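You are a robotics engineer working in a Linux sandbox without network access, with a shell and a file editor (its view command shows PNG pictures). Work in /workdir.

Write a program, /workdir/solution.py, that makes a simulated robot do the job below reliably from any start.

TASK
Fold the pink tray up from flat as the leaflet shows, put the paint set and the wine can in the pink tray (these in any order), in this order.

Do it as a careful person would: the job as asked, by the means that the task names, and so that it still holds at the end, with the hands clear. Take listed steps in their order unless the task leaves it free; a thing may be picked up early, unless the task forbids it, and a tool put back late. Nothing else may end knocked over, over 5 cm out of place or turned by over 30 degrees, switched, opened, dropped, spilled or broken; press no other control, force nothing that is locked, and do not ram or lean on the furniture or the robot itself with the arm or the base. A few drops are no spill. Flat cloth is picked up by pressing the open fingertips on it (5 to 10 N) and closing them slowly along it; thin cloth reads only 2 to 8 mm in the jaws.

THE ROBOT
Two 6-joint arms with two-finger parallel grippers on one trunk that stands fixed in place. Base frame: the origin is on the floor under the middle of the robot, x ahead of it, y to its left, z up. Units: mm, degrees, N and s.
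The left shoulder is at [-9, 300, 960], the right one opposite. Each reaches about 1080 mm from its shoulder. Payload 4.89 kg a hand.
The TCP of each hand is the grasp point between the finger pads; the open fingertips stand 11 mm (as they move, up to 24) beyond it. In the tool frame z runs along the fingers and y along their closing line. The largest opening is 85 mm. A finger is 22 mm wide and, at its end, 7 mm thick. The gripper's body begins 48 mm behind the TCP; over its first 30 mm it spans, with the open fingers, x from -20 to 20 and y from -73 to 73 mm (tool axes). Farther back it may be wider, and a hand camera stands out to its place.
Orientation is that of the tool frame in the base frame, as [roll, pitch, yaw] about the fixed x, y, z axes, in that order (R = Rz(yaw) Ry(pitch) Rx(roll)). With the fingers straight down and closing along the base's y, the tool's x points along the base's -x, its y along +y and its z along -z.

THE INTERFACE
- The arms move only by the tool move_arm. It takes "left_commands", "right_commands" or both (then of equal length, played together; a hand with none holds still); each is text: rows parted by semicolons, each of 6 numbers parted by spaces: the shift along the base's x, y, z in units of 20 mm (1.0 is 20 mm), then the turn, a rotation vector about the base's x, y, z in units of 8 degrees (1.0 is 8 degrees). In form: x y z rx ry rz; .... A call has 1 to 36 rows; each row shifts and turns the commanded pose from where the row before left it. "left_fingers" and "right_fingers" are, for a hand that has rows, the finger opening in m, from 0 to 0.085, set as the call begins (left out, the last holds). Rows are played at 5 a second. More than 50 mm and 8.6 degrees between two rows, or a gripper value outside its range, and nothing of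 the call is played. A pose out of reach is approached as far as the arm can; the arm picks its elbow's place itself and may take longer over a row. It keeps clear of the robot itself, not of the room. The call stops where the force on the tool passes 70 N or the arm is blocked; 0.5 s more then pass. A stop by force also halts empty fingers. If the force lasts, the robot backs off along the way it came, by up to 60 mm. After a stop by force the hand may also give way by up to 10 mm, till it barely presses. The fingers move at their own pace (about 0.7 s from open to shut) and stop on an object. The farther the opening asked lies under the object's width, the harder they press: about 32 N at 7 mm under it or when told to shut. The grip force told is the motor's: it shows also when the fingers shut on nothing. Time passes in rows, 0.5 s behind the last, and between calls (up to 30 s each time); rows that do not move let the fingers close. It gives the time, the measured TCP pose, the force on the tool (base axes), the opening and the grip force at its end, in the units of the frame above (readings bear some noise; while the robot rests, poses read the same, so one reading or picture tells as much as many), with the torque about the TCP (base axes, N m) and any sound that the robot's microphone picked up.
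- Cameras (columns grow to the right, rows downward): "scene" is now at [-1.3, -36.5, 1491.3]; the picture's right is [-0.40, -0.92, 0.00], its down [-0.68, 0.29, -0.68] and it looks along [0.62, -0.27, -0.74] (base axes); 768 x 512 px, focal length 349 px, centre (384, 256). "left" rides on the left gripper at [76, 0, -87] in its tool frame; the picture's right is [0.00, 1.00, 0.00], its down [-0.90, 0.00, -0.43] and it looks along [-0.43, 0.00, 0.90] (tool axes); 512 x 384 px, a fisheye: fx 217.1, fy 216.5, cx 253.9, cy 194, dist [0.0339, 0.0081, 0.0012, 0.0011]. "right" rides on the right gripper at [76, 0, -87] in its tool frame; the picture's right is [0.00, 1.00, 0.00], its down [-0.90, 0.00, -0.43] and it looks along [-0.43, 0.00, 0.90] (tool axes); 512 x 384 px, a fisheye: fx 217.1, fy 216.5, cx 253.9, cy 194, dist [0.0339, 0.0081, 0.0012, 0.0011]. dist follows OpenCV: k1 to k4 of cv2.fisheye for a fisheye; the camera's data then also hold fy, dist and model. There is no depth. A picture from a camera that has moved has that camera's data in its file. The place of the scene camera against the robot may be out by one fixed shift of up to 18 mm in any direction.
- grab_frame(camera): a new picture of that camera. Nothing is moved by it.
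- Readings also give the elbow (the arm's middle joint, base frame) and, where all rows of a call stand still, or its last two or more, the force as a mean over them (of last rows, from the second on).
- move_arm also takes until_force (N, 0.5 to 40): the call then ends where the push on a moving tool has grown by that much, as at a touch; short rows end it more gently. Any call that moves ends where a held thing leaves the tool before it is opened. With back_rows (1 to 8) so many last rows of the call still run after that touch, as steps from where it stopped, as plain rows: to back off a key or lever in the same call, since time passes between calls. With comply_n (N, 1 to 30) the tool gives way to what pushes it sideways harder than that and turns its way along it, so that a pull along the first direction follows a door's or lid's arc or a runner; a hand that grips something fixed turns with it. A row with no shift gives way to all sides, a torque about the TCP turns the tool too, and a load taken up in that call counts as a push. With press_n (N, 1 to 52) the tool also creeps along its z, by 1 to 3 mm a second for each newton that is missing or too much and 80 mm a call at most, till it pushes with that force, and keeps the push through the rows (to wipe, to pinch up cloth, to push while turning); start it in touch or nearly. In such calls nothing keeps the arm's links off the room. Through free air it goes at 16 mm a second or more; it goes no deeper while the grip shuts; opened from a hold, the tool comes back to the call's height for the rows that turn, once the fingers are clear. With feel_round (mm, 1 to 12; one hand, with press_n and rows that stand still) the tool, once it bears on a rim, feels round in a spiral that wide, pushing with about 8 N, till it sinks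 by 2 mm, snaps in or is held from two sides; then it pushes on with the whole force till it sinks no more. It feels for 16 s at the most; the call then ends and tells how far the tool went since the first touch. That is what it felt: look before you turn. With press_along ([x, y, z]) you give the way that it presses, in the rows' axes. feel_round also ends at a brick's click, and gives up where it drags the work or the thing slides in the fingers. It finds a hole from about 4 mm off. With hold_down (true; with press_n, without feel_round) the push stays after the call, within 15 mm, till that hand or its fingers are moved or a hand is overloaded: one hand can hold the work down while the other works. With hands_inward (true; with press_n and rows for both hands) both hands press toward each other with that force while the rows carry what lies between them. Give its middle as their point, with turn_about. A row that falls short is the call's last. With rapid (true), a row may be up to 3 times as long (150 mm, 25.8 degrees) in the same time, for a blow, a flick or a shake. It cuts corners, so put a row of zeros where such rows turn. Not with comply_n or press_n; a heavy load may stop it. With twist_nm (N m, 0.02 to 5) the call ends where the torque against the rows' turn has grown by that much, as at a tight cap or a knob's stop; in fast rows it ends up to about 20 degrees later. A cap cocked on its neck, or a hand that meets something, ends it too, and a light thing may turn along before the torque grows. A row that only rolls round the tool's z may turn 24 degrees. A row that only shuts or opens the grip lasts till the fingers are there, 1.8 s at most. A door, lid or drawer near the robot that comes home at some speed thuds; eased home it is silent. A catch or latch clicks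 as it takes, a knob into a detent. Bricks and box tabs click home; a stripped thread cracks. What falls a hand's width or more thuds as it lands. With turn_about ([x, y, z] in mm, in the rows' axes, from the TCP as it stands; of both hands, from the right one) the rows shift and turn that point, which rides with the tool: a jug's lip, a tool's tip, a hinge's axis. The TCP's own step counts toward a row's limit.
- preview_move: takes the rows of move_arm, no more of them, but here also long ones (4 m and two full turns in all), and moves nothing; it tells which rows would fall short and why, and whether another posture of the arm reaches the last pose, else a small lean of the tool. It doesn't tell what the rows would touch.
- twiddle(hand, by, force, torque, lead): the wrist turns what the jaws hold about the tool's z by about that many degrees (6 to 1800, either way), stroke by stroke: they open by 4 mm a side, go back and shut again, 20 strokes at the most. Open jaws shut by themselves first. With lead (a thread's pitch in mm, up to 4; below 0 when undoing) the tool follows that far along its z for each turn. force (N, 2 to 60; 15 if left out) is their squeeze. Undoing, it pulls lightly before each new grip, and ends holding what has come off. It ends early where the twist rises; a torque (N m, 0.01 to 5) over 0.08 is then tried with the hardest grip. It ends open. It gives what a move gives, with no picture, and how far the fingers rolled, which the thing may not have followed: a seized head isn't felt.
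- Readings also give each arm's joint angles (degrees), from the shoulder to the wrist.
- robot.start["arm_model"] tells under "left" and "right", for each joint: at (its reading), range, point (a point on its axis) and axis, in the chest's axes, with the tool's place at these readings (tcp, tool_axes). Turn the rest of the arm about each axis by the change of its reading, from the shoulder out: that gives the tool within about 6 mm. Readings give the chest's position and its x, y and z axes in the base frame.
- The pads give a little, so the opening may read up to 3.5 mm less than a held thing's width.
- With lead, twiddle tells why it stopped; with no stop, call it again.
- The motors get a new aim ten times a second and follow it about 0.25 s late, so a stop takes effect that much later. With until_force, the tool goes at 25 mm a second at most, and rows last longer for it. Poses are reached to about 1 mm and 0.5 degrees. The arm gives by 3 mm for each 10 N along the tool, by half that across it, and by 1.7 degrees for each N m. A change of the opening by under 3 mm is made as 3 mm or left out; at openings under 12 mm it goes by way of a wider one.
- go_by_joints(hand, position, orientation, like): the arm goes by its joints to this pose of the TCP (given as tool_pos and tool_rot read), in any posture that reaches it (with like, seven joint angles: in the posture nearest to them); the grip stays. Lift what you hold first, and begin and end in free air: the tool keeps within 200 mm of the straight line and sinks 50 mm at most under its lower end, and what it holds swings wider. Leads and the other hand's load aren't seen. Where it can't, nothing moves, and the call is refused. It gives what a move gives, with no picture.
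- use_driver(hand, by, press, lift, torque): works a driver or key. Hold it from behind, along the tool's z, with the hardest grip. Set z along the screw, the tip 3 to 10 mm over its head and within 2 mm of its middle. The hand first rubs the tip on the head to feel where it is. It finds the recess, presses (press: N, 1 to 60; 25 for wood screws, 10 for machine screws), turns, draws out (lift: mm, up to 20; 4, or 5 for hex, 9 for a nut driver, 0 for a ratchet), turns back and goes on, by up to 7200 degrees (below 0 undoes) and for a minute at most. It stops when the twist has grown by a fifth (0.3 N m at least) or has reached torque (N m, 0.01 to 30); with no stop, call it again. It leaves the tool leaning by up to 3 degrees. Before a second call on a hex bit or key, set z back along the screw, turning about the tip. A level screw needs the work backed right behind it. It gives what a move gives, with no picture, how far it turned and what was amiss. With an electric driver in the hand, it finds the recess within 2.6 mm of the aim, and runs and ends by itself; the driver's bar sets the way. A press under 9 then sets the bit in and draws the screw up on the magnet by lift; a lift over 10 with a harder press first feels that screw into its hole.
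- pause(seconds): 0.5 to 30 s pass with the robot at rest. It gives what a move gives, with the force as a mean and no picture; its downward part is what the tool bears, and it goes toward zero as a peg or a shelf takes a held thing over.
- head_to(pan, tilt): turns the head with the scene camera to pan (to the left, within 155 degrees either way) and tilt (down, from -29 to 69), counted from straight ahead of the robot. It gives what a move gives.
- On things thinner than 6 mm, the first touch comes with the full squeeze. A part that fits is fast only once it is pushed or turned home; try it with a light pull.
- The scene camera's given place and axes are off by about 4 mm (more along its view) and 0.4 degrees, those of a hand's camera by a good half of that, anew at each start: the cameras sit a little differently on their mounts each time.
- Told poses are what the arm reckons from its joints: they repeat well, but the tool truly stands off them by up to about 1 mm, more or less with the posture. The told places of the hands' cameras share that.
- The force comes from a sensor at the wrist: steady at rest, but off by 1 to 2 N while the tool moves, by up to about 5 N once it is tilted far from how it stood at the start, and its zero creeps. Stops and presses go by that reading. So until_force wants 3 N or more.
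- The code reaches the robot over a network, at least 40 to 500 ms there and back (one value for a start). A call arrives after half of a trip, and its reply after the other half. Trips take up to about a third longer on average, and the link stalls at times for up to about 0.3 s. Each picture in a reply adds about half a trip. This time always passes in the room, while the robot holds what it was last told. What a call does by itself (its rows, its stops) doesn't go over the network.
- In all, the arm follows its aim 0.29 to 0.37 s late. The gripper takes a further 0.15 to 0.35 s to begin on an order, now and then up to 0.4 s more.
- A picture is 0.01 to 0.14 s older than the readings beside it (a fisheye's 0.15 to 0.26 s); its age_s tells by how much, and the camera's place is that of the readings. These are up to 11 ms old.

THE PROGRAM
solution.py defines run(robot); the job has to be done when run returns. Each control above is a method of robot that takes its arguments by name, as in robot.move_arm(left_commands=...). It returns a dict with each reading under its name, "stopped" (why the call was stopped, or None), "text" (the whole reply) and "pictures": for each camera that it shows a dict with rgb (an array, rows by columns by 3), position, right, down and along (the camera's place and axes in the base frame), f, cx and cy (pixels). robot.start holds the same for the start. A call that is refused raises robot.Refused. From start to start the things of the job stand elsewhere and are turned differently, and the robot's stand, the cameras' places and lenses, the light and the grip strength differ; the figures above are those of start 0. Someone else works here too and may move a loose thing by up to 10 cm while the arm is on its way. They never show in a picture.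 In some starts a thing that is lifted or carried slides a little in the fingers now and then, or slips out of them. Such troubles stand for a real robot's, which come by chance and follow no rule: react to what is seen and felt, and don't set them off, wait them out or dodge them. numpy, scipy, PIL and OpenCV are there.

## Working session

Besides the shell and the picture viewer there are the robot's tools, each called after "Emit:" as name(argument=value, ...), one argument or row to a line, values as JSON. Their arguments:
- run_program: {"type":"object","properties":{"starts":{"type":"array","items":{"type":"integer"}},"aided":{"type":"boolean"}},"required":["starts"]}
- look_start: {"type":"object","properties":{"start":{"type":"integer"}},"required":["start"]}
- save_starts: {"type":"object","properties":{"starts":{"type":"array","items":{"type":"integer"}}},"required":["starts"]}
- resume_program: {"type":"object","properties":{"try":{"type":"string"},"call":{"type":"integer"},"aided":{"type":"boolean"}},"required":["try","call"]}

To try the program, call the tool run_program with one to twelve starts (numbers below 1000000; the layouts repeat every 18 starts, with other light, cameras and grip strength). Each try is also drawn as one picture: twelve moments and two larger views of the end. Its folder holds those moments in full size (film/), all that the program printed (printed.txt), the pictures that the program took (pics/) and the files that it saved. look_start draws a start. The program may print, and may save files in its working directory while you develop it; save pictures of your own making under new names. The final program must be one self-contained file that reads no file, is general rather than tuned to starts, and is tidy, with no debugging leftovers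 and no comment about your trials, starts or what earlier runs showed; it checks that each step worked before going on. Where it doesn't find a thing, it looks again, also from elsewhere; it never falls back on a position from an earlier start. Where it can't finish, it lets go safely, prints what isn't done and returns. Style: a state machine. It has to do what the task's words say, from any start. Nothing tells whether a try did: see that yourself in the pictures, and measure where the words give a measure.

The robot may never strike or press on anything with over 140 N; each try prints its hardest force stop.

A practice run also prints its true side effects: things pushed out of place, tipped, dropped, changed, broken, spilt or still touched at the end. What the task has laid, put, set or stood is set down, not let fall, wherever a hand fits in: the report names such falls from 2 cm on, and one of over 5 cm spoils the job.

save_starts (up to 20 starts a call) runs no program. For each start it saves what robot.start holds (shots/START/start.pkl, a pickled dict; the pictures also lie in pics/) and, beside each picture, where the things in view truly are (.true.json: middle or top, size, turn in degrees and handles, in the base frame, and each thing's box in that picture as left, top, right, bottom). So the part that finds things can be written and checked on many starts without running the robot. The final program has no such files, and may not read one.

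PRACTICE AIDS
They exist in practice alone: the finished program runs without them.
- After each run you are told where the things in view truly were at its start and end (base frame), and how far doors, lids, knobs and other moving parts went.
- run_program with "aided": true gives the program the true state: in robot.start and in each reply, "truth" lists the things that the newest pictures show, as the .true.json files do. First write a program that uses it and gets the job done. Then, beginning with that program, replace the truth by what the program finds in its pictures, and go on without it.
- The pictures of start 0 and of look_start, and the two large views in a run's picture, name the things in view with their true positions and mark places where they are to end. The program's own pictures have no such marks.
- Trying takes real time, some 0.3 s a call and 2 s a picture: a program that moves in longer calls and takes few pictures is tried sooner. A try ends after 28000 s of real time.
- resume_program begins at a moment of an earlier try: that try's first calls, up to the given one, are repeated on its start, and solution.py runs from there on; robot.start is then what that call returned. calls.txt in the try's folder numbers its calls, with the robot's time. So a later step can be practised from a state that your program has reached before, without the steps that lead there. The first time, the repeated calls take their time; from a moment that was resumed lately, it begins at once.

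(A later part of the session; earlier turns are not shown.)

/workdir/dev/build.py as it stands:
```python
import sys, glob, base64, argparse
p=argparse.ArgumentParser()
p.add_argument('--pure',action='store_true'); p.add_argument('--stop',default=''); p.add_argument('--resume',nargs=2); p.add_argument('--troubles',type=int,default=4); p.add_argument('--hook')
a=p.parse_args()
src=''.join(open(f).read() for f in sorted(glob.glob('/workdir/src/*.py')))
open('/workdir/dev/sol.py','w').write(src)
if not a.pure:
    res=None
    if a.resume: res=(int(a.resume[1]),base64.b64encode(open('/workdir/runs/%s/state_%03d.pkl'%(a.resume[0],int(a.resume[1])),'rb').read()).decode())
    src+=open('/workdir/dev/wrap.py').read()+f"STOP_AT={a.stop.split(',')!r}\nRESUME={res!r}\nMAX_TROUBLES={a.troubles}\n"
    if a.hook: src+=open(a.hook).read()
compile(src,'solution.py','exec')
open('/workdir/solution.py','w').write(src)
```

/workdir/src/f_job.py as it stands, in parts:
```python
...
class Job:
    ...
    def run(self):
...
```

```bash
cd /workdir; cp solution.py dev/final_041.py; cat dev/wrap.py; python dev/build.py; md5sum solution.py
```

```text
# ================================================================ practice wrapper
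import pickle as _pk, traceback as _tb, time as _time, base64 as _b64
_log = open("log.txt", "w")
def _L(*a): print(*a, file=_log, flush=True)
def _r(v, n=0): return np.round(np.asarray(v, float), n).tolist()
class _Proxy:
    def __init__(s, robot):
        s.r = robot; s.start = dict(robot.start); s.Refused = robot.Refused; s.truth = {}; s.n = 0; s.clock = 0; s.seen = {}
        s.note(s.start)
    def note(s, rep):
        for t in rep.get('truth', []) or []:
            if t['name'] in ('paint set', 'wine can', 'leaflet') and t['name'] in s.truth and norm(np.subtract(t['centre'], s.truth[t['name']]['centre'])) > 2:
                _L('      TRUTH moved', t['name'], s.truth[t['name']]['centre'], '->', t['centre'], 'yaw', t['yaw'], 'tilt', t['tilt'])
            s.truth[t['name']] = t
    def __getattr__(s, name):
        f = getattr(s.r, name)
        def g(**k):
            s.n += 1
            try: rep = f(**k)
            except s.Refused as e:
                _L('   #%d' % s.n, name, 'REFUSED', e); raise
            s.clock = rep.get('clock', s.clock)
            who = [fr.name for fr in _tb.extract_stack()[:-1] if fr.name not in ('call', 'play', 'run', '<module>', 'w', 'g', '<lambda>')][-3:]
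            h = 'left' if 'left_commands' in k or k.get('camera') == 'left' else 'right'
            rows = k.get(h + '_commands', '').count(';') + 1 if name == 'move_arm' else ''
            if h + '_tool_pos' in rep and name != 'grab_frame':
                _L('   #%d t%.0f' % (s.n, s.clock), '/'.join(who), h[0], rows, _r(rep[h + '_tool_pos'], 1), _r(rep[h + '_tool_rot']), 'F', _r(rep[h + '_ft_force']), 'g', rep[h + '_finger_gap'], 'j6 %.0f' % rep[h + '_joint angles'][6], rep.get('heard') or '', ('STOP ' + rep['stopped'][:150]) if rep.get('stopped') else '')
            else: _L('   #%d t%.0f' % (s.n, s.clock), '/'.join(who), name, k.get('camera', ''))
            s.note(rep)
            return rep
        return g
_KEEP = ['scene_mount', 'tray', 'edge', 'leaflet', 'paint_set', 'can', 'in_doubt', 'folds', 'latched']
def _dump(job):
    d = {}
    for k, v in vars(job).items():
        if callable(v) or k in ('link', 'left', 'right', 'top_view', 'looked_at_call', 'crossing'): continue
        d[k] = ('Tray', v.state) if isinstance(v, Tray) else ('Line', v.point, v.direction) if isinstance(v, Line) else ('View',) if isinstance(v, View) else ('', v)
    d['_mount'] = job.right.mount
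    d['_start'] = {k: job.link.robot.start[k] for k in ('arm_model', 'chest position')}
    return d
def _true_state(P, tray):
    T = P.truth
    if 'pink tray' not in T: return None
    t = T['pink tray']; st = np.zeros(16); st[:3] = t['centre']; st[3] = tray.state[3] + wrap(t['yaw'] - tray.state[3], 180)
    flip = -1 if abs(wrap(t['yaw'] - st[3])) > 90 else 1
    now = lambda n: T.get('pink tray ' + n, {}).get('now', np.nan)
    for sn, side in (('front', -1), ('back', 1)):
        st[WALL[side * flip]] = now(sn + ' wall')
        for en, end in (('left', -1), ('right', 1)): st[EAR[end * flip, side * flip]] = now(f'{en} {sn} ear')
    for en, end in (('left', -1), ('right', 1)): st[END[end * flip]] = [now(f'{en} {p}') for p in ('outer wall', 'wall top', 'inner wall')]
    return st
def _patch(P):
    def wrap_state(name):
        f = getattr(Job, name)
        def w(self):
            _L('STATE', name, 'after call', P.n, 't%.0f' % P.clock)
            with open('state_%03d.pkl' % P.n, 'wb') as fh: _pk.dump((name, _dump(self)), fh)
            if name in STOP_AT: return State.DONE
            try: return f(self)
            except Trouble as e:
                _L('TROUBLE', e); P.troubles = getattr(P.__dict__, 'x', 0) + P.__dict__.get('troubles', 0) + 1
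                if P.troubles > MAX_TROUBLES: raise SystemExit
                raise
        setattr(Job, name, w)
    for n in ['survey', 'slide', 'walls', 'ears', 'end_walls', 'set_back', 'load_paint_set', 'load_can']: wrap_state(n)
    def after(name, report, owner=Job):
        f = getattr(owner, name) if owner else globals()[name]
        def w(*a, **k):
            t0 = _time.process_time(); out = f(*a, **k); report(out, _time.process_time() - t0, *a); return out
        setattr(owner, name, w) if owner else globals().__setitem__(name, w)
    def rep_tray(out, dt, self, *a):
        if out is None: _L('  READ none'); return
        _L('  READ %.1fs' % dt, _r(out.state[:4], 1), [int(round(x)) for x in out.state[4:]])
        st = _true_state(P, out)
        if st is not None: _L('  TRUE     ', _r(st[:4], 1), [int(round(x)) if x == x else None for x in st[4:]])
    after('read_tray', rep_tray)
    after('fit_tray', lambda out, dt, *a: _L('      fit match %.2f' % out[1]), None)
    tr = lambda n: (P.truth[n]['centre'], P.truth[n]['yaw']) if n in P.truth else None
    after('find_can', lambda out, dt, *a: _L('  CAN %.1fs' % dt, None if out is None else _r(out), 'true', tr('wine can')), None)
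    after('find_paint_set', lambda out, dt, *a: _L('  PAINT %.1fs' % dt, None if out is None else (_r(out[0]), out[1]), 'true', tr('paint set')), None)
    after('find_table_edge', lambda out, dt, *a: _L('  EDGE %.1fs' % dt, None if out is None else (_r(out.point), out.direction)), None)
    after('find_leaflet', lambda out, dt, *a: _L('  LEAFLET %.1fs' % dt, None if out is None else (_r(out.at(0, 96)), out.direction), 'true', tr('leaflet')), None)
    after('pale_area', lambda out, dt, *a: _L('  PALE', out), None)
    after('find_fallen_can', lambda out, dt, *a: _L('  FALLEN %.1fs' % dt, None if out is None else (_r(out[0]), round(out[1])), 'true', tr('wine can')), None)
    after('feel_table', lambda out, dt, *a: _L('  TABLE %.1f' % out))
    after('station', lambda out, dt, self: _L('  STATION', _r(out[0]), 'inset %.0f' % self.edge.offset(out[0]), 'out %.0f' % bearing(out[1])))
    after('best_start', lambda out, dt, self: _L('  SHIFT %.1fs' % dt, _r(out), 'PUSH', _r(self.plan_push(self.tray)[1][-1].state[:4]), 'cost %.0f' % self.plan_push(self.tray)[0]))
    after('plan_can_grip', lambda out, dt, self: _L('  CANGRIP %.1fs' % dt, out[0].name, round(bearing(out[1])), out[2], round(norm(out[3][:2])), out[3][2]))
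def run(robot):
    P = _Proxy(robot)
    first = State.SURVEY
    if RESUME:
        name, d = _pk.loads(_b64.b64decode(RESUME[1])); P.n = RESUME[0]
        for k, v in d.pop('_start').items(): P.start.setdefault(k, v)
    _patch(P)
    job = Job(P)
    if RESUME:
        job.right.mount[:] = d.pop('_mount')
        for k, v in d.items():
            if v[0] != 'View': setattr(job, k, Tray(v[1]) if v[0] == 'Tray' else Line(v[1], v[2]) if v[0] == 'Line' else v[1])
        to = {'survey': State.SURVEY, 'slide': State.SLIDE, 'walls': State.WALLS, 'ears': State.EARS, 'end_walls': State.END_WALLS, 'set_back': State.SET_BACK, 'load_paint_set': State.PAINT_SET, 'load_can': State.WINE_CAN}[name]
        job.survey = lambda: to
    try: HOOK(job, P)
    except SystemExit: _L('ABORTED')
    except Exception: _L(_tb.format_exc()); print(_tb.format_exc()[-600:])
    _L('END t%.0f' % P.clock)
def HOOK(job, P): job.run()
8edef114f861ffea4ef9b58c4bbb093b  solution.py
```

Emit:
run_program(
  starts=[186,184,180],
  aided=true,
)

```text
start 186: the program ran to its end; ended at 558 s after 244 calls; force stops 0; side effects: none; picture: runs/042_start186/film.png
truly, at the start (base frame, mm): pink tray middle [746.0, -159.0, 741.0], turned 33.0 degrees; paint set middle [391.0, -169.0, 758.0], turned 42.0 degrees; pink tray inside top [744.0, -156.0, 742.0], turned 33.0 degrees; wine can middle [1006.0, -242.0, 787.0], turned -49.0 degrees; leaflet middle [626.0, 177.0, 873.0], turned -14.0 degrees; pink tray left front ear middle [682.0, -316.0, 741.0], turned to 0.0 degrees (shut 90.0, open 0.0); pink tray back wall middle [693.0, -78.0, 741.0], turned to 0.0 degrees (shut 90.0, open 0.0); pink tray left inner wall middle [585.0, -266.0, 741.0], turned to 0.0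 degrees (shut 90.0, open 0.0); pink tray left wall top middle [608.0, -250.0, 741.0], turned to 0.0 degrees (shut 90.0, open 0.0); pink tray right back ear middle [811.0, -2.0, 741.0], turned to 0.0 degrees (shut 90.0, open 0.0); pink tray left outer wall middle [632.0, -235.0, 741.0], turned to 0.0 degrees (shut 90.0, open 0.0); pink tray left back ear middle [577.0, -157.0, 741.0], turned to 0.0 degrees (shut 90.0, open 0.0); pink tray front wall middle [800.0, -240.0, 741.0], turned to 0.0 degrees (shut 90.0, open 0.0); pink tray right outer wall middle [861.0, -84.0, 741.0], turned to 0.0 degrees (shut 90.0, open 0.0); pink tray right wall top middle [884.0, -68.0, 741.0], turned to 0.0 degrees (shut 90.0, open 0.0); pink tray right inner wall middle [908.0, -53.0, 741.0], turned to 0.0 degrees (shut 90.0, open 0.0)
truly, at the end (base frame, mm): pink tray middle [673.0, -212.0, 741.0], turned 90.0 degrees; paint set middle [675.0, -243.0, 760.0], turned 0.0 degrees; pink tray inside top [669.0, -212.0, 742.0], turned 90.0 degrees; wine can middle [673.0, -167.0, 789.0], turned -39.0 degrees; pink tray left wall top middle [673.0, -321.0, 793.0], turned to 88.5 degrees (shut 90.0, open 0.0); pink tray left outer wall middle [673.0, -323.0, 767.0], turned to 89.5 degrees (shut 90.0, open 0.0); pink tray left inner wall middle [673.0, -318.0, 767.0], turned to 90.7 degrees (shut 90.0, open 0.0); pink tray left front ear middle [713.0, -321.0, 766.0], turned to 89.6 degrees (shut 90.0, open 0.0); pink tray left back ear middle [634.0, -321.0, 765.0], turned to 89.6 degrees (shut 90.0, open 0.0); pink tray front wall middle [745.0, -212.0, 767.0], turned to 89.3 degrees (shut 90.0, open 0.0); pink tray back wall middle [602.0, -212.0, 767.0], turned to 89.9 degrees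 (shut 90.0, open 0.0); pink tray right wall top middle [674.0, -103.0, 793.0], turned to 89.1 degrees (shut 90.0, open 0.0); leaflet middle [626.0, 177.0, 873.0], turned -14.0 degrees; pink tray right inner wall middle [674.0, -106.0, 767.0], turned to 90.1 degrees (shut 90.0, open 0.0); pink tray right outer wall middle [674.0, -101.0, 767.0], turned to 89.5 degrees (shut 90.0, open 0.0); pink tray right front ear middle [713.0, -104.0, 766.0], turned to 89.6 degrees (shut 90.0, open 0.0)
truly, parts that move: pink tray left front ear turns from 90 (shut) to 0 (open) degrees: 0 at the start, -29.1 to 144.4 on the way, 89.6 at the end; pink tray back wall turns from 90 (shut) to 0 (open) degrees: 0 at the start, -0.1 to 152 on the way, 89.9 at the end; pink tray left inner wall turns from 90 (shut) to 0 (open) degrees: 0 at the start, 0 to 107.7 on the way, 90.7 at the end; pink tray left wall top turns from 90 (shut) to 0 (open) degrees: 0 at the start, 0 to 104.1 on the way, 88.5 at the end; pink tray right back ear turns from 90 (shut) to 0 (open) degrees: 0 at the start, -36.3 to 146.8 on the way, 89.6 at the end; pink tray left outer wall turns from 90 (shut) to 0 (open) degrees: 0 at the start, -1.8 to 90.5 on the way, 89.5 at the end; pink tray left back ear turns from 90 (shut) to 0 (open) degrees: 0 at the start, -36.3 to 151.9 on the way, 89.6 at the end; pink tray front wall turns from 90 (shut) to 0 (open) degrees: 0 at the start, 0 to 150.5 on the way, 89.3 at the end
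The tray is folded and loaded.

start 184: the program ran to its end; ended at 586 s after 240 calls; force stops 0; side effects: none; picture: runs/042_start184/film.png
truly, at the start (base frame, mm): pink tray middle [696.0, -11.0, 741.0], turned 163.0 degrees; paint set middle [368.0, -4.0, 758.0], turned 134.0 degrees; pink tray inside top [694.0, -15.0, 742.0], turned 163.0 degrees; wine can middle [999.0, 54.0, 787.0], turned 112.0 degrees; leaflet middle [674.0, 272.0, 873.0], turned -2.0 degrees; pink tray back wall middle [668.0, -104.0, 741.0], turned to -0.0 degrees (shut 90.0, open 0.0); pink tray right back ear middle [534.0, -62.0, 741.0], turned to -0.0 degrees (shut 90.0, open 0.0); pink tray left back ear middle [802.0, -142.0, 741.0], turned to -0.0 degrees (shut 90.0, open 0.0); pink tray right front ear middle [589.0, 121.0, 741.0], turned to -0.0 degrees (shut 90.0, open 0.0); pink tray right outer wall middle [564.0, 29.0, 741.0], turned to 0.0 degrees (shut 90.0, open 0.0); pink tray front wall middle [723.0, 82.0, 741.0], turned to -0.0 degrees (shut 90.0, open 0.0); pink tray left outer wall middle [827.0, -50.0, 741.0], turned to 0.0 degrees (shut 90.0, open 0.0); pink tray right wall top middle [537.0, 37.0, 741.0], turned to -0.0 degrees (shut 90.0, open 0.0); pink tray left wall top middle [854.0, -58.0, 741.0], turned to -0.0 degrees (shut 90.0, open 0.0); pink tray right inner wall middle [511.0, 45.0, 741.0], turned to -0.0 degrees (shut 90.0, open 0.0); pink tray left inner wall middle [881.0, -66.0, 741.0], turned to -0.0 degrees (shut 90.0, open 0.0)
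truly, at the end (base frame, mm): pink tray middle [665.0, -60.0, 741.0], turned -90.0 degrees; paint set middle [665.0, -93.0, 760.0], turned -180.0 degrees; pink tray inside top [669.0, -60.0, 742.0], turned -90.0 degrees; wine can middle [664.0, -15.0, 789.0], turned 119.0 degrees; pink tray right wall top middle [665.0, -169.0, 793.0], turned to 88.5 degrees (shut 90.0, open 0.0); pink tray right outer wall middle [665.0, -172.0, 767.0], turned to 89.5 degrees (shut 90.0, open 0.0); pink tray right inner wall middle [665.0, -166.0, 767.0], turned to 90.7 degrees (shut 90.0, open 0.0); pink tray right front ear middle [626.0, -169.0, 766.0], turned to 89.6 degrees (shut 90.0, open 0.0); pink tray right back ear middle [705.0, -169.0, 766.0], turned to 89.6 degrees (shut 90.0, open 0.0); pink tray front wall middle [594.0, -61.0, 767.0], turned to 89.9 degrees (shut 90.0, open 0.0); pink tray back wall middle [736.0, -60.0, 767.0], turned to 89.3 degrees (shut 90.0, open 0.0); leaflet middle [674.0, 272.0, 873.0], turned -2.0 degrees; pink tray left wall top middle [664.0, 48.0, 793.0], turned to 88.9 degrees (shut 90.0, open 0.0); pink tray left inner wall middle [664.0, 45.0, 767.0], turned to 90.3 degrees (shut 90.0, open 0.0); pink tray left outer wall middle [664.0, 51.0, 767.0], turned to 89.5 degrees (shut 90.0, open 0.0); pink tray left front ear middle [625.0, 48.0, 766.0], turned to 89.6 degrees (shut 90.0, open 0.0)
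truly, parts that move: pink tray back wall turns from 90 (shut) to 0 (open) degrees: -0 at the start, -0 to 150.4 on the way, 89.3 at the end; pink tray right back ear turns from 90 (shut) to 0 (open) degrees: -0 at the start, -28.5 to 145.1 on the way, 89.6 at the end; pink tray left back ear turns from 90 (shut) to 0 (open) degrees: -0 at the start, -28.5 to 151.3 on the way, 89.6 at the end; pink tray right front ear turns from 90 (shut) to 0 (open) degrees: -0 at the start, -32.1 to 152.7 on the way, 89.6 at the end; pink tray right outer wall turns from 90 (shut) to 0 (open) degrees: 0 at the start, -2 to 90.5 on the way, 89.5 at the end; pink tray front wall turns from 90 (shut) to 0 (open) degrees: -0 at the start, -0.1 to 151.1 on the way, 89.9 at the end; pink tray left outer wall turns from 90 (shut) to 0 (open) degrees: 0 at the start, -0.3 to 90.5 on the way, 89.5 at the end; pink tray right wall top turns from 90 (shut) to 0 (open) degrees: -0 at the start, -0 to 104.2 on the way, 88.5 at the end
The tray is folded and loaded.

start 180: the program ran to its end; ended at 553 s after 234 calls; force stops 0; side effects: none; picture: runs/042_start180/film.png
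truly, at the start (base frame, mm): pink tray middle [683.0, -288.0, 741.0], turned 122.0 degrees; paint set middle [457.0, -98.0, 758.0], turned -148.0 degrees; pink tray inside top [679.0, -291.0, 742.0], turned 122.0 degrees; wine can middle [930.0, -568.0, 787.0], turned 149.0 degrees; pink tray right front ear middle [688.0, -119.0, 741.0], turned to -0.0 degrees (shut 90.0, open 0.0); pink tray right inner wall middle [579.0, -125.0, 741.0], turned to -0.0 degrees (shut 90.0, open 0.0); pink tray right wall top middle [594.0, -149.0, 741.0], turned to -0.0 degrees (shut 90.0, open 0.0); pink tray right outer wall middle [609.0, -173.0, 741.0], turned to 0.0 degrees (shut 90.0, open 0.0); pink tray left back ear middle [677.0, -458.0, 741.0], turned to -0.0 degrees (shut 90.0, open 0.0); pink tray right back ear middle [527.0, -221.0, 741.0], turned to -0.0 degrees (shut 90.0, open 0.0); pink tray back wall middle [601.0, -340.0, 741.0], turned to -0.0 degrees (shut 90.0, open 0.0); leaflet middle [934.0, -170.0, 873.0], turned -50.0 degrees; pink tray front wall middle [765.0, -236.0, 741.0], turned to -0.0 degrees (shut 90.0, open 0.0); pink tray left outer wall middle [756.0, -404.0, 741.0], turned to 0.0 degrees (shut 90.0, open 0.0); pink tray left wall top middle [771.0, -428.0, 741.0], turned to -0.0 degrees (shut 90.0, open 0.0); pink tray left inner wall middle [786.0, -451.0, 741.0], turned to -0.0 degrees (shut 90.0, open 0.0)
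truly, at the end (base frame, mm): pink tray middle [604.0, -333.0, 741.0], turned 48.0 degrees; paint set middle [583.0, -357.0, 760.0], turned 138.0 degrees; pink tray inside top [601.0, -330.0, 742.0], turned 48.0 degrees; wine can middle [634.0, -299.0, 789.0], turned 170.0 degrees; pink tray left wall top middle [532.0, -414.0, 793.0], turned to 88.8 degrees (shut 90.0, open 0.0); pink tray left outer wall middle [530.0, -416.0, 767.0], turned to 89.5 degrees (shut 90.0, open 0.0); pink tray left inner wall middle [534.0, -412.0, 767.0], turned to 90.4 degrees (shut 90.0, open 0.0); pink tray left back ear middle [503.0, -388.0, 765.0], turned to 89.6 degrees (shut 90.0, open 0.0); pink tray left front ear middle [562.0, -440.0, 766.0], turned to 89.6 degrees (shut 90.0, open 0.0); pink tray back wall middle [551.0, -285.0, 767.0], turned to 90.1 degrees (shut 90.0, open 0.0); pink tray front wall middle [658.0, -380.0, 767.0], turned to 89.3 degrees (shut 90.0, open 0.0); pink tray right wall top middle [676.0, -251.0, 793.0], turned to 88.7 degrees (shut 90.0, open 0.0); pink tray right inner wall middle [675.0, -253.0, 767.0], turned to 90.5 degrees (shut 90.0, open 0.0); pink tray right back ear middle [647.0, -225.0, 765.0], turned to 89.6 degrees (shut 90.0, open 0.0); pink tray right outer wall middle [678.0, -250.0, 767.0], turned to 89.5 degrees (shut 90.0, open 0.0); pink tray right front ear middle [706.0, -278.0, 766.0], turned to 89.6 degrees (shut 90.0, open 0.0)
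truly, parts that move: pink tray right front ear turns from 90 (shut) to 0 (open) degrees: -0 at the start, -30 to 152.1 on the way, 89.6 at the end; pink tray right inner wall turns from 90 (shut) to 0 (open) degrees: -0 at the start, -0 to 101 on the way, 90.5 at the end; pink tray right wall top turns from 90 (shut) to 0 (open) degrees: -0 at the start, -0 to 100.9 on the way, 88.7 at the end; pink tray right outer wall turns from 90 (shut) to 0 (open) degrees: 0 at the start, -0.2 to 90.6 on the way, 89.5 at the end; pink tray left back ear turns from 90 (shut) to 0 (open) degrees: -0 at the start, -27.7 to 149.5 on the way, 89.6 at the end; pink tray right back ear turns from 90 (shut) to 0 (open) degrees: -0 at the start, -27.7 to 142.7 on the way, 89.6 at the end; pink tray back wall turns from 90 (shut) to 0 (open) degrees: -0 at the start, -0 to 149.8 on the way, 90.1 at the end; pink tray front wall turns from 90 (shut) to 0 (open) degrees: -0 at the start, -0.1 to 150.7 on the way, 89.3 at the end
The tray is folded and loaded.
```

```bash
cd /workdir; for s in 186 184 180; do echo == $s; ls runs/041_start$s/pics | grep png | tr '\n' ' '; echo; grep -n pause runs/041_start$s/calls.txt | tr '\n' ';'; echo; done; head -5 runs/041_start186/calls.txt
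```

```text
== 186
000_left.png 000_right.png 000_scene.png 002_scene.png 004_right.png 007_right.png 009_right.png 015_scene.png 018_right.png 026_right.png 035_right.png 039_left.png 043_right.png 055_right.png 056_scene.png 065_right.png 066_scene.png 075_right.png 082_right.png 093_right.png 094_scene.png 102_right.png 109_right.png 126_right.png 127_scene.png 135_right.png 142_right.png 158_right.png 165_right.png 204_right.png 211_right.png 238_right.png 244_right.png 271_right.png 277_right.png 298_right.png 299_scene.png 306_right.png 313_right.png 344_right.png 352_right.png 354_right.png 356_right.png 367_right.png 369_right.png 371_right.png 380_right.png 
36:36 86.7 s pause;66:66 157.0 s pause;89:89 211.9 s pause;94:94 226.7 s pause;117:117 285.0 s pause;122:122 299.8 s pause;138:138 335.9 s pause;143:143 347.3 s pause;148:148 359.7 s pause;179:179 414.0 s pause;210:210 466.9 s pause;241:241 522.0 s pause;275:275 588.2 s pause;280:280 599.7 s pause;285:285 612.1 s pause;
== 184
000_left.png 000_right.png 000_scene.png 002_scene.png 004_right.png 007_right.png 009_right.png 015_scene.png 018_right.png 026_right.png 030_left.png 035_right.png 048_right.png 049_scene.png 058_right.png 066_right.png 077_right.png 078_scene.png 087_right.png 094_right.png 112_right.png 113_scene.png 121_right.png 128_right.png 145_right.png 151_right.png 191_right.png 198_right.png 218_right.png 219_scene.png 226_right.png 233_right.png 265_right.png 273_right.png 275_right.png 277_right.png 288_right.png 290_right.png 292_right.png 301_right.png 303_right.png 305_right.png 315_right.png 
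30:30 72.0 s pause;52:52 131.5 s pause;75:75 188.2 s pause;80:80 205.6 s pause;103:103 265.5 s pause;108:108 281.4 s pause;124:124 319.2 s pause;129:129 333.5 s pause;134:134 346.9 s pause;165:165 407.1 s pause;199:199 481.2 s pause;204:204 493.6 s pause;209:209 506.9 s pause;
== 180
000_left.png 000_right.png 000_scene.png 002_scene.png 004_right.png 007_right.png 009_right.png 015_scene.png 018_right.png 026_right.png 034_right.png 038_left.png 043_right.png 054_right.png 055_scene.png 064_right.png 072_right.png 083_right.png 084_scene.png 092_right.png 099_right.png 117_right.png 118_scene.png 126_right.png 133_right.png 150_right.png 156_right.png 196_right.png 203_right.png 223_right.png 224_scene.png 231_right.png 238_right.png 270_right.png 278_right.png 280_right.png 282_right.png 293_right.png 295_right.png 297_right.png 307_right.png 
36:36 80.7 s pause;58:58 140.3 s pause;81:81 198.1 s pause;86:86 213.3 s pause;109:109 272.4 s pause;114:114 287.7 s pause;130:130 326.1 s pause;135:135 338.0 s pause;140:140 350.8 s pause;171:171 407.6 s pause;205:205 476.2 s pause;210:210 488.3 s pause;215:215 502.0 s pause;
1 2.9 s move_arm
2 3.0 s grab_frame
3 6.8 s move_arm
4 6.9 s grab_frame
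5 10.0 s move_arm
```

```bash
cd /workdir; grep -n -E "STATE|click|READ|TRUE|TROUBLE" runs/042_start186/log.txt | cut -c1-220 | tail -50
```

```text
54:STATE walls after call 26 t66
70:STATE walls after call 39 t100
74:  READ 0.4s [705.3, -282.4, 740.3, 3.5] [88, 0, -12, 0, -10, 0, 0, 0, 0, 0, 0, 0]
75:  TRUE      [705.0, -283.0, 741.0, 3.0] [86, 0, -12, 0, -12, 0, 0, 0, 0, 0, 0, 0]
85:STATE walls after call 47 t119
89:  READ 0.3s [701.9, -281.3, 740.3, 91.4] [88, 0, -12, 0, -11, 0, 0, 0, 0, 0, 0, 0]
90:  TRUE      [701.0, -283.0, 741.0, 91.0] [86, 0, -12, 0, -12, 0, 0, 0, 0, 0, 0, 0]
101:STATE walls after call 55 t136
105:  READ 0.3s [677.2, -282.0, 740.3, 179.9] [88, 0, -11, 0, -12, 0, 0, 0, 0, 0, 0, 0]
106:  TRUE      [677.0, -283.0, 741.0, 180.0] [86, 0, -12, 0, -12, 0, 0, 0, 0, 0, 0, 0]
120:STATE walls after call 69 t173
124:  READ 0.3s [677.3, -281.8, 740.3, 179.8] [88, 88, -12, -15, -11, -14, 0, 0, 0, 0, 0, 0]
125:  TRUE      [678.0, -283.0, 741.0, 180.0] [86, 87, -12, -15, -12, -15, 0, 0, 0, 0, 0, 0]
126:STATE ears after call 71 t177
136:STATE ears after call 77 t191
140:  READ 0.3s [671.7, -283.3, 740.3, 90.2] [88, 88, -12, -15, -11, -14, 0, 0, 0, 0, 0, 0]
141:  TRUE      [671.0, -285.0, 741.0, 90.0] [86, 87, -12, -15, -12, -15, 0, 0, 0, 0, 0, 0]
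161:STATE ears after call 97 t242
165:  READ 0.4s [673.1, -282.8, 740.3, 90.7] [87, 88, 81, 84, -11, -14, 0, 0, 0, 0, 0, 0]
166:  TRUE      [673.0, -285.0, 741.0, 91.0] [85, 86, 83, 87, -12, -15, -2, 0, 0, 0, 0, 0]
177:STATE ears after call 105 t263
181:  READ 0.3s [673.3, -279.4, 740.3, 270.2] [87, 90, 84, 89, -11, -15, 0, 0, 0, 0, 0, 0]
182:  TRUE      [673.0, -280.0, 741.0, 270.0] [85, 87, 82, 86, -12, -15, 0, 0, 0, 0, 0, 0]
202:STATE ears after call 125 t314
206:  READ 0.4s [675.2, -280.0, 740.3, 270.5] [87, 89, 84, 90, 88, 85, 0, 0, 0, 0, 0, 0]
207:  TRUE      [675.0, -281.0, 741.0, 270.0] [86, 87, 82, 86, 85, 84, 0, 0, 0, 0, 0, 0]
208:STATE end_walls after call 127 t318
240:   #158 t379 end_walls/press_tabs/probe r 8 [675.9, -388.4, 817.6] [-180.0, 0.0, 180.0] F [2.0, -0.0, 3.0] g 0.0 j6 -10 click, click STOP stopped in row 7 (right hand): the force on the tool changed by as much as was
244:STATE end_walls after call 161 t385
248:  READ 0.4s [676.9, -281.2, 740.3, 270.7] [89, 89, 80, 88, 90, 90, 0, 0, 0, 90, 90, 90]
249:  TRUE      [677.0, -282.0, 741.0, 271.0] [87, 87, 82, 86, 90, 90, 0, 0, 0, 90, 89, 90]
260:STATE end_walls after call 169 t405
264:  READ 0.3s [672.9, -280.3, 740.3, 450.0] [92, 89, 81, 88, 90, 90, 0, 0, 0, 90, 90, 90]
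265:  TRUE      [672.0, -283.0, 741.0, 450.0] [90, 87, 82, 86, 90, 90, 0, 0, 0, 90, 89, 90]
297:   #202 t470 end_walls/press_tabs/probe r 8 [672.6, -388.4, 817.9] [180.0, 0.0, 180.0] F [2.0, -0.0, 4.0] g 0.0 j6 -9 click, click STOP stopped in row 8 (right hand): the force on the tool changed by as much as was a
301:STATE end_walls after call 205 t476
305:  READ 0.2s [675.0, -281.0, 740.3, 450.2] [92, 92, 90, 90, 90, 90, 90, 90, 90, 90, 90, 90]
306:  TRUE      [674.0, -283.0, 741.0, 450.0] [89, 89, 90, 90, 90, 90, 90, 88, 91, 90, 89, 90]
307:STATE set_back after call 207 t479
313:STATE set_back after call 212 t490
317:  READ 0.2s [673.8, -210.7, 740.3, 450.0] [93, 92, 90, 90, 90, 90, 90, 90, 90, 90, 90, 90]
318:  TRUE      [673.0, -212.0, 741.0, 450.0] [89, 90, 90, 90, 90, 90, 90, 88, 91, 90, 89, 90]
319:STATE load_paint_set after call 214 t493
339:STATE load_paint_set after call 226 t518
343:  READ 0.2s [674.0, -210.5, 740.3, 449.9] [93, 92, 90, 90, 90, 90, 90, 90, 90, 90, 90, 90]
344:  TRUE      [673.0, -212.0, 741.0, 450.0] [89, 90, 90, 90, 90, 90, 90, 88, 91, 90, 89, 90]
346:STATE load_can after call 228 t520
371:STATE load_can after call 241 t553
375:  READ 0.1s [674.1, -210.3, 740.3, 450.0] [93, 93, 90, 90, 90, 90, 90, 90, 90, 90, 90, 90]
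376:  TRUE      [673.0, -212.0, 741.0, 450.0] [89, 90, 90, 90, 90, 90, 90, 88, 91, 90, 89, 90]
```

```bash
cd /workdir; python - <<'E'
from PIL import Image, ImageDraw
def tile(run,names):
    out=[]
    for n in names:
        im=Image.open(f'runs/{run}/pics/{n}_right.png').convert('RGB')
        ImageDraw.Draw(im).text((5,5),run[-3:]+' '+n,fill=(255,255,0))
        out.append(im)
    return out
ims=tile('041_start186',['158','204','238','271','298','165'])
W=Image.new('RGB',(512*3,384*2))
for i,im in enumerate(ims): W.paste(im,(512*(i%3),384*(i//3)))
W.save('/tmp/m1.png')
ims=tile('041_start184',['145','191','218'])+tile('041_start180',['150','196','223'])
W=Image.new('RGB',(512*3,384*2))
for i,im in enumerate(ims): W.paste(im,(512*(i%3),384*(i//3)))
W.save('/tmp/m2.png')
E
sed -n 136,262p runs/041_start186/calls.txt | awk '{printf "%s:%s:%s ", $1,$2,substr($4,1,1)}'; echo; sed -n 208,244p runs/042_start186/log.txt | cut -c1-200
```

```text
136:330.9:m 137:333.2:m 138:335.9:p 139:337.6:m 140:338.8:m 141:340.9:m 142:344.8:m 143:347.3:p 144:349.8:m 145:351.7:m 146:355.1:m 147:357.6:m 148:359.7:p 149:361.0:m 150:362.3:m 151:363.9:m 152:365.4:m 153:367.0:m 154:368.7:m 155:370.8:m 156:372.3:m 157:373.1:m 158:375.2:m 159:376.1:m 160:377.2:m 161:379.3:m 162:380.2:m 163:381.6:m 164:384.1:m 165:384.9:m 166:386.2:m 167:390.1:m 168:392.9:m 169:393.0:g 170:395.6:m 171:399.3:m 172:400.6:m 173:402.7:m 174:404.2:m 175:404.2:g 176:406.0:m 177:409.4:m 178:411.9:m 179:414.0:p 180:415.4:m 181:416.7:m 182:417.9:m 183:419.4:m 184:420.6:m 185:422.7:m 186:424.0:m 187:425.3:m 188:426.1:m 189:428.2:m 190:429.1:m 191:430.2:m 192:432.4:m 193:433.3:m 194:434.8:m 195:437.1:m 196:438.0:m 197:439.2:m 198:443.1:m 199:445.9:m 200:446.0:g 201:448.6:m 202:452.2:m 203:453.5:m 204:455.6:m 205:457.1:m 206:457.2:g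 207:458.9:m 208:462.3:m 209:464.8:m 210:466.9:p 211:468.4:m 212:469.6:m 213:470.9:m 214:472.3:m 215:473.6:m 216:475.3:m 217:476.6:m 218:477.8:m 219:478.7:m 220:480.7:m 221:481.6:m 222:482.6:m 223:485.0:m 224:485.9:m 225:487.3:m 226:489.8:m 227:490.6:m 228:491.9:m 229:495.8:m 230:499.4:m 231:499.5:g 232:502.1:m 233:505.8:m 234:507.1:m 235:509.2:m 236:510.7:m 237:510.8:g 238:513.9:m 239:517.3:m 240:519.8:m 241:522.0:p 242:523.2:m 243:524.5:m 244:525.5:m 245:527.0:m 246:528.2:m 247:529.9:m 248:531.2:m 249:532.7:m 250:533.5:m 251:535.7:m 252:536.6:m 253:537.9:m 254:541.8:m 255:544.6:m 256:544.7:g 257:545.2:g 258:551.8:m 259:553.8:m 260:555.5:m 261:561.0:m 262:562.2:m 
STATE end_walls after call 127 t318
   #128 t321 hold_down/stand_by/fly r 7 [675.7, -480.2, 910.9] [180.0, 0.0, 180.0] F [1.0, 0.0, 1.0] g 85.1 j6 -18  
   #129 t324 end_walls/hold_down/fly l 15 [675.3, -228.4, 841.1] [-180.0, 0.0, 90.0] F [0.0, 0.0, 0.0] g 0.0 j6 -52  
   #130 t326 end_walls/hold_down/move l 3 [675.0, -228.6, 791.2] [-180.0, 0.0, 90.0] F [-0.0, 0.0, 0.0] g 0.0 j6 -52  
   #131 t328 end_walls/hold_down/probe l 7 [675.0, -228.2, 765.6] [-180.0, 0.0, 90.0] F [-0.0, 0.0, 2.0] g 0.0 j6 -52  STOP stopped in row 7 (left hand): the force on the tool changed by as much as wa
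   #132 t329 end_walls/hold_down/move l 4 [675.0, -228.3, 765.2] [180.0, 0.0, 90.0] F [-6.0, 6.0, 24.0] g 0.0 j6 -52  
   #133 t329 hold_down/view/view grab_frame right
      fit match 0.92
   #134 t332 end_walls/crease_end/fly r 9 [676.8, -508.1, 743.0] [135.0, 0.0, 180.0] F [-1.0, 0.0, 1.0] g 85.1 j6 -44  
   #135 t334 end_walls/crease_end/move r 4 [676.4, -455.4, 755.5] [135.0, 0.0, 180.0] F [-0.0, -0.0, 2.0] g 85.1 j6 -40  
   #136 t335 end_walls/crease_end/grip r 1 [677.2, -457.0, 756.5] [135.0, -0.0, 180.0] F [-1.0, -5.0, 3.0] g 20.1 j6 -40  
   #137 t338 end_walls/crease_end/move r 8 [676.9, -435.9, 772.0] [-165.0, 0.0, -180.0] F [2.0, -2.0, 2.0] g 19.8 j6 -9  
   #138 t340 end_walls/crease_end/wait r  [676.9, -435.7, 771.9] [-165.0, 0.0, -180.0] F [2.0, -2.0, 2.0] g 19.8 j6 -9  
   #139 t342 end_walls/crease_end/move r 5 [676.9, -449.4, 767.0] [160.0, 0.0, -180.0] F [-0.0, -1.0, 2.0] g 44.8 j6 -24  
   #140 t343 end_walls/crease_end/fly r 3 [676.6, -472.4, 828.6] [160.0, 0.0, -180.0] F [-0.0, -0.0, 0.0] g 44.8 j6 -26  
   #141 t345 end_walls/raise_flap/fly r 7 [677.7, -510.8, 727.3] [135.0, 0.0, -180.0] F [-0.0, 0.0, 2.0] g 0.0 j6 -44  
   #142 t349 end_walls/raise_flap/move r 16 [676.5, -413.8, 795.7] [135.0, 0.0, -180.0] F [0.0, -2.0, 1.0] g 0.0 j6 -36  
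   #143 t352 end_walls/raise_flap/wait r  [676.4, -414.0, 795.7] [135.0, 0.0, -180.0] F [1.0, -2.0, 2.0] g 0.0 j6 -36  
   #144 t354 end_walls/raise_flap/move r 9 [676.8, -487.9, 857.1] [135.0, 0.0, -180.0] F [-1.0, -0.0, 2.0] g 0.0 j6 -42  
   #145 t356 end_walls/roll_end/fly r 6 [676.8, -468.7, 836.5] [180.0, 0.0, -180.0] F [0.0, -0.0, 1.0] g 39.9 j6 -17  
   #146 t360 end_walls/roll_end/move r 14 [675.8, -385.9, 818.5] [180.0, 0.0, -180.0] F [-0.0, -0.0, 2.0] g 39.9 j6 -10  
   #147 t362 end_walls/roll_end/move r 9 [676.3, -386.4, 786.9] [180.0, 0.0, -180.0] F [2.0, 1.0, 3.0] g 39.9 j6 -10  
   #148 t364 end_walls/roll_end/wait r  [676.4, -386.3, 786.9] [180.0, 0.0, -180.0] F [2.0, 1.0, 3.0] g 39.9 j6 -10  
   #149 t365 end_walls/roll_end/move r 3 [676.0, -391.9, 774.5] [180.0, 0.0, -180.0] F [0.0, 2.0, 2.0] g 39.9 j6 -10  
   #150 t367 end_walls/roll_end/move r 3 [676.1, -388.1, 776.8] [180.0, 0.0, -180.0] F [0.0, 1.0, 1.0] g 26.2 j6 -10  
   #151 t368 end_walls/roll_end/move r 1 [675.8, -386.5, 777.7] [180.0, 0.0, -180.0] F [0.0, 6.0, -0.0] g 19.8 j6 -10  
   #152 t369 end_walls/roll_end/move r 1 [676.0, -387.3, 778.5] [180.0, 0.0, -180.0] F [-1.0, 3.0, 1.0] g 14.8 j6 -10  
   #153 t371 end_walls/roll_end/grip r 1 [676.3, -390.3, 779.4] [-180.0, 0.0, -180.0] F [-1.0, -5.0, 3.0] g 6.5 j6 -10  
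   #154 t373 end_walls/roll_end/grip r 1 [676.4, -390.3, 779.4] [-180.0, 0.0, -180.0] F [1.0, -0.0, 1.0] g 25.1 j6 -10  
   #155 t374 end_walls/roll_end/move r 3 [676.1, -387.9, 833.8] [-180.0, 0.0, -180.0] F [1.0, 0.0, 1.0] g 25.1 j6 -10  
   #156 t376 end_walls/press_tabs/grip r 1 [675.9, -388.6, 833.8] [-180.0, 0.0, 180.0] F [1.0, -0.0, 1.0] g 0.0 j6 -10  
   #157 t376 end_walls/press_tabs/move r 1 [676.4, -388.5, 827.1] [-180.0, 0.0, 180.0] F [0.0, -0.0, 1.0] g 0.0 j6 -10  
   #158 t379 end_walls/press_tabs/probe r 8 [675.9, -388.4, 817.6] [-180.0, 0.0, 180.0] F [2.0, -0.0, 3.0] g 0.0 j6 -10 click, click STOP stopped in row 7 (right hand): the force on the tool changed b
   #159 t380 end_walls/press_tabs/move r 1 [676.1, -388.1, 829.3] [-180.0, 0.0, 180.0] F [0.0, 0.0, 0.0] g 0.0 j6 -10  
   #160 t381 end_walls/release/fly r 3 [676.0, -387.8, 870.6] [-180.0, 0.0, 180.0] F [1.0, -0.0, 1.0] g 0.0 j6 -10  
   #161 t385 release/park_left/fly l 16 [479.7, 329.8, 1075.2] [-180.0, 0.0, 90.0] F [0.0, 0.0, -0.0] g 0.0 j6 -96  
STATE end_walls after call 161 t385
```

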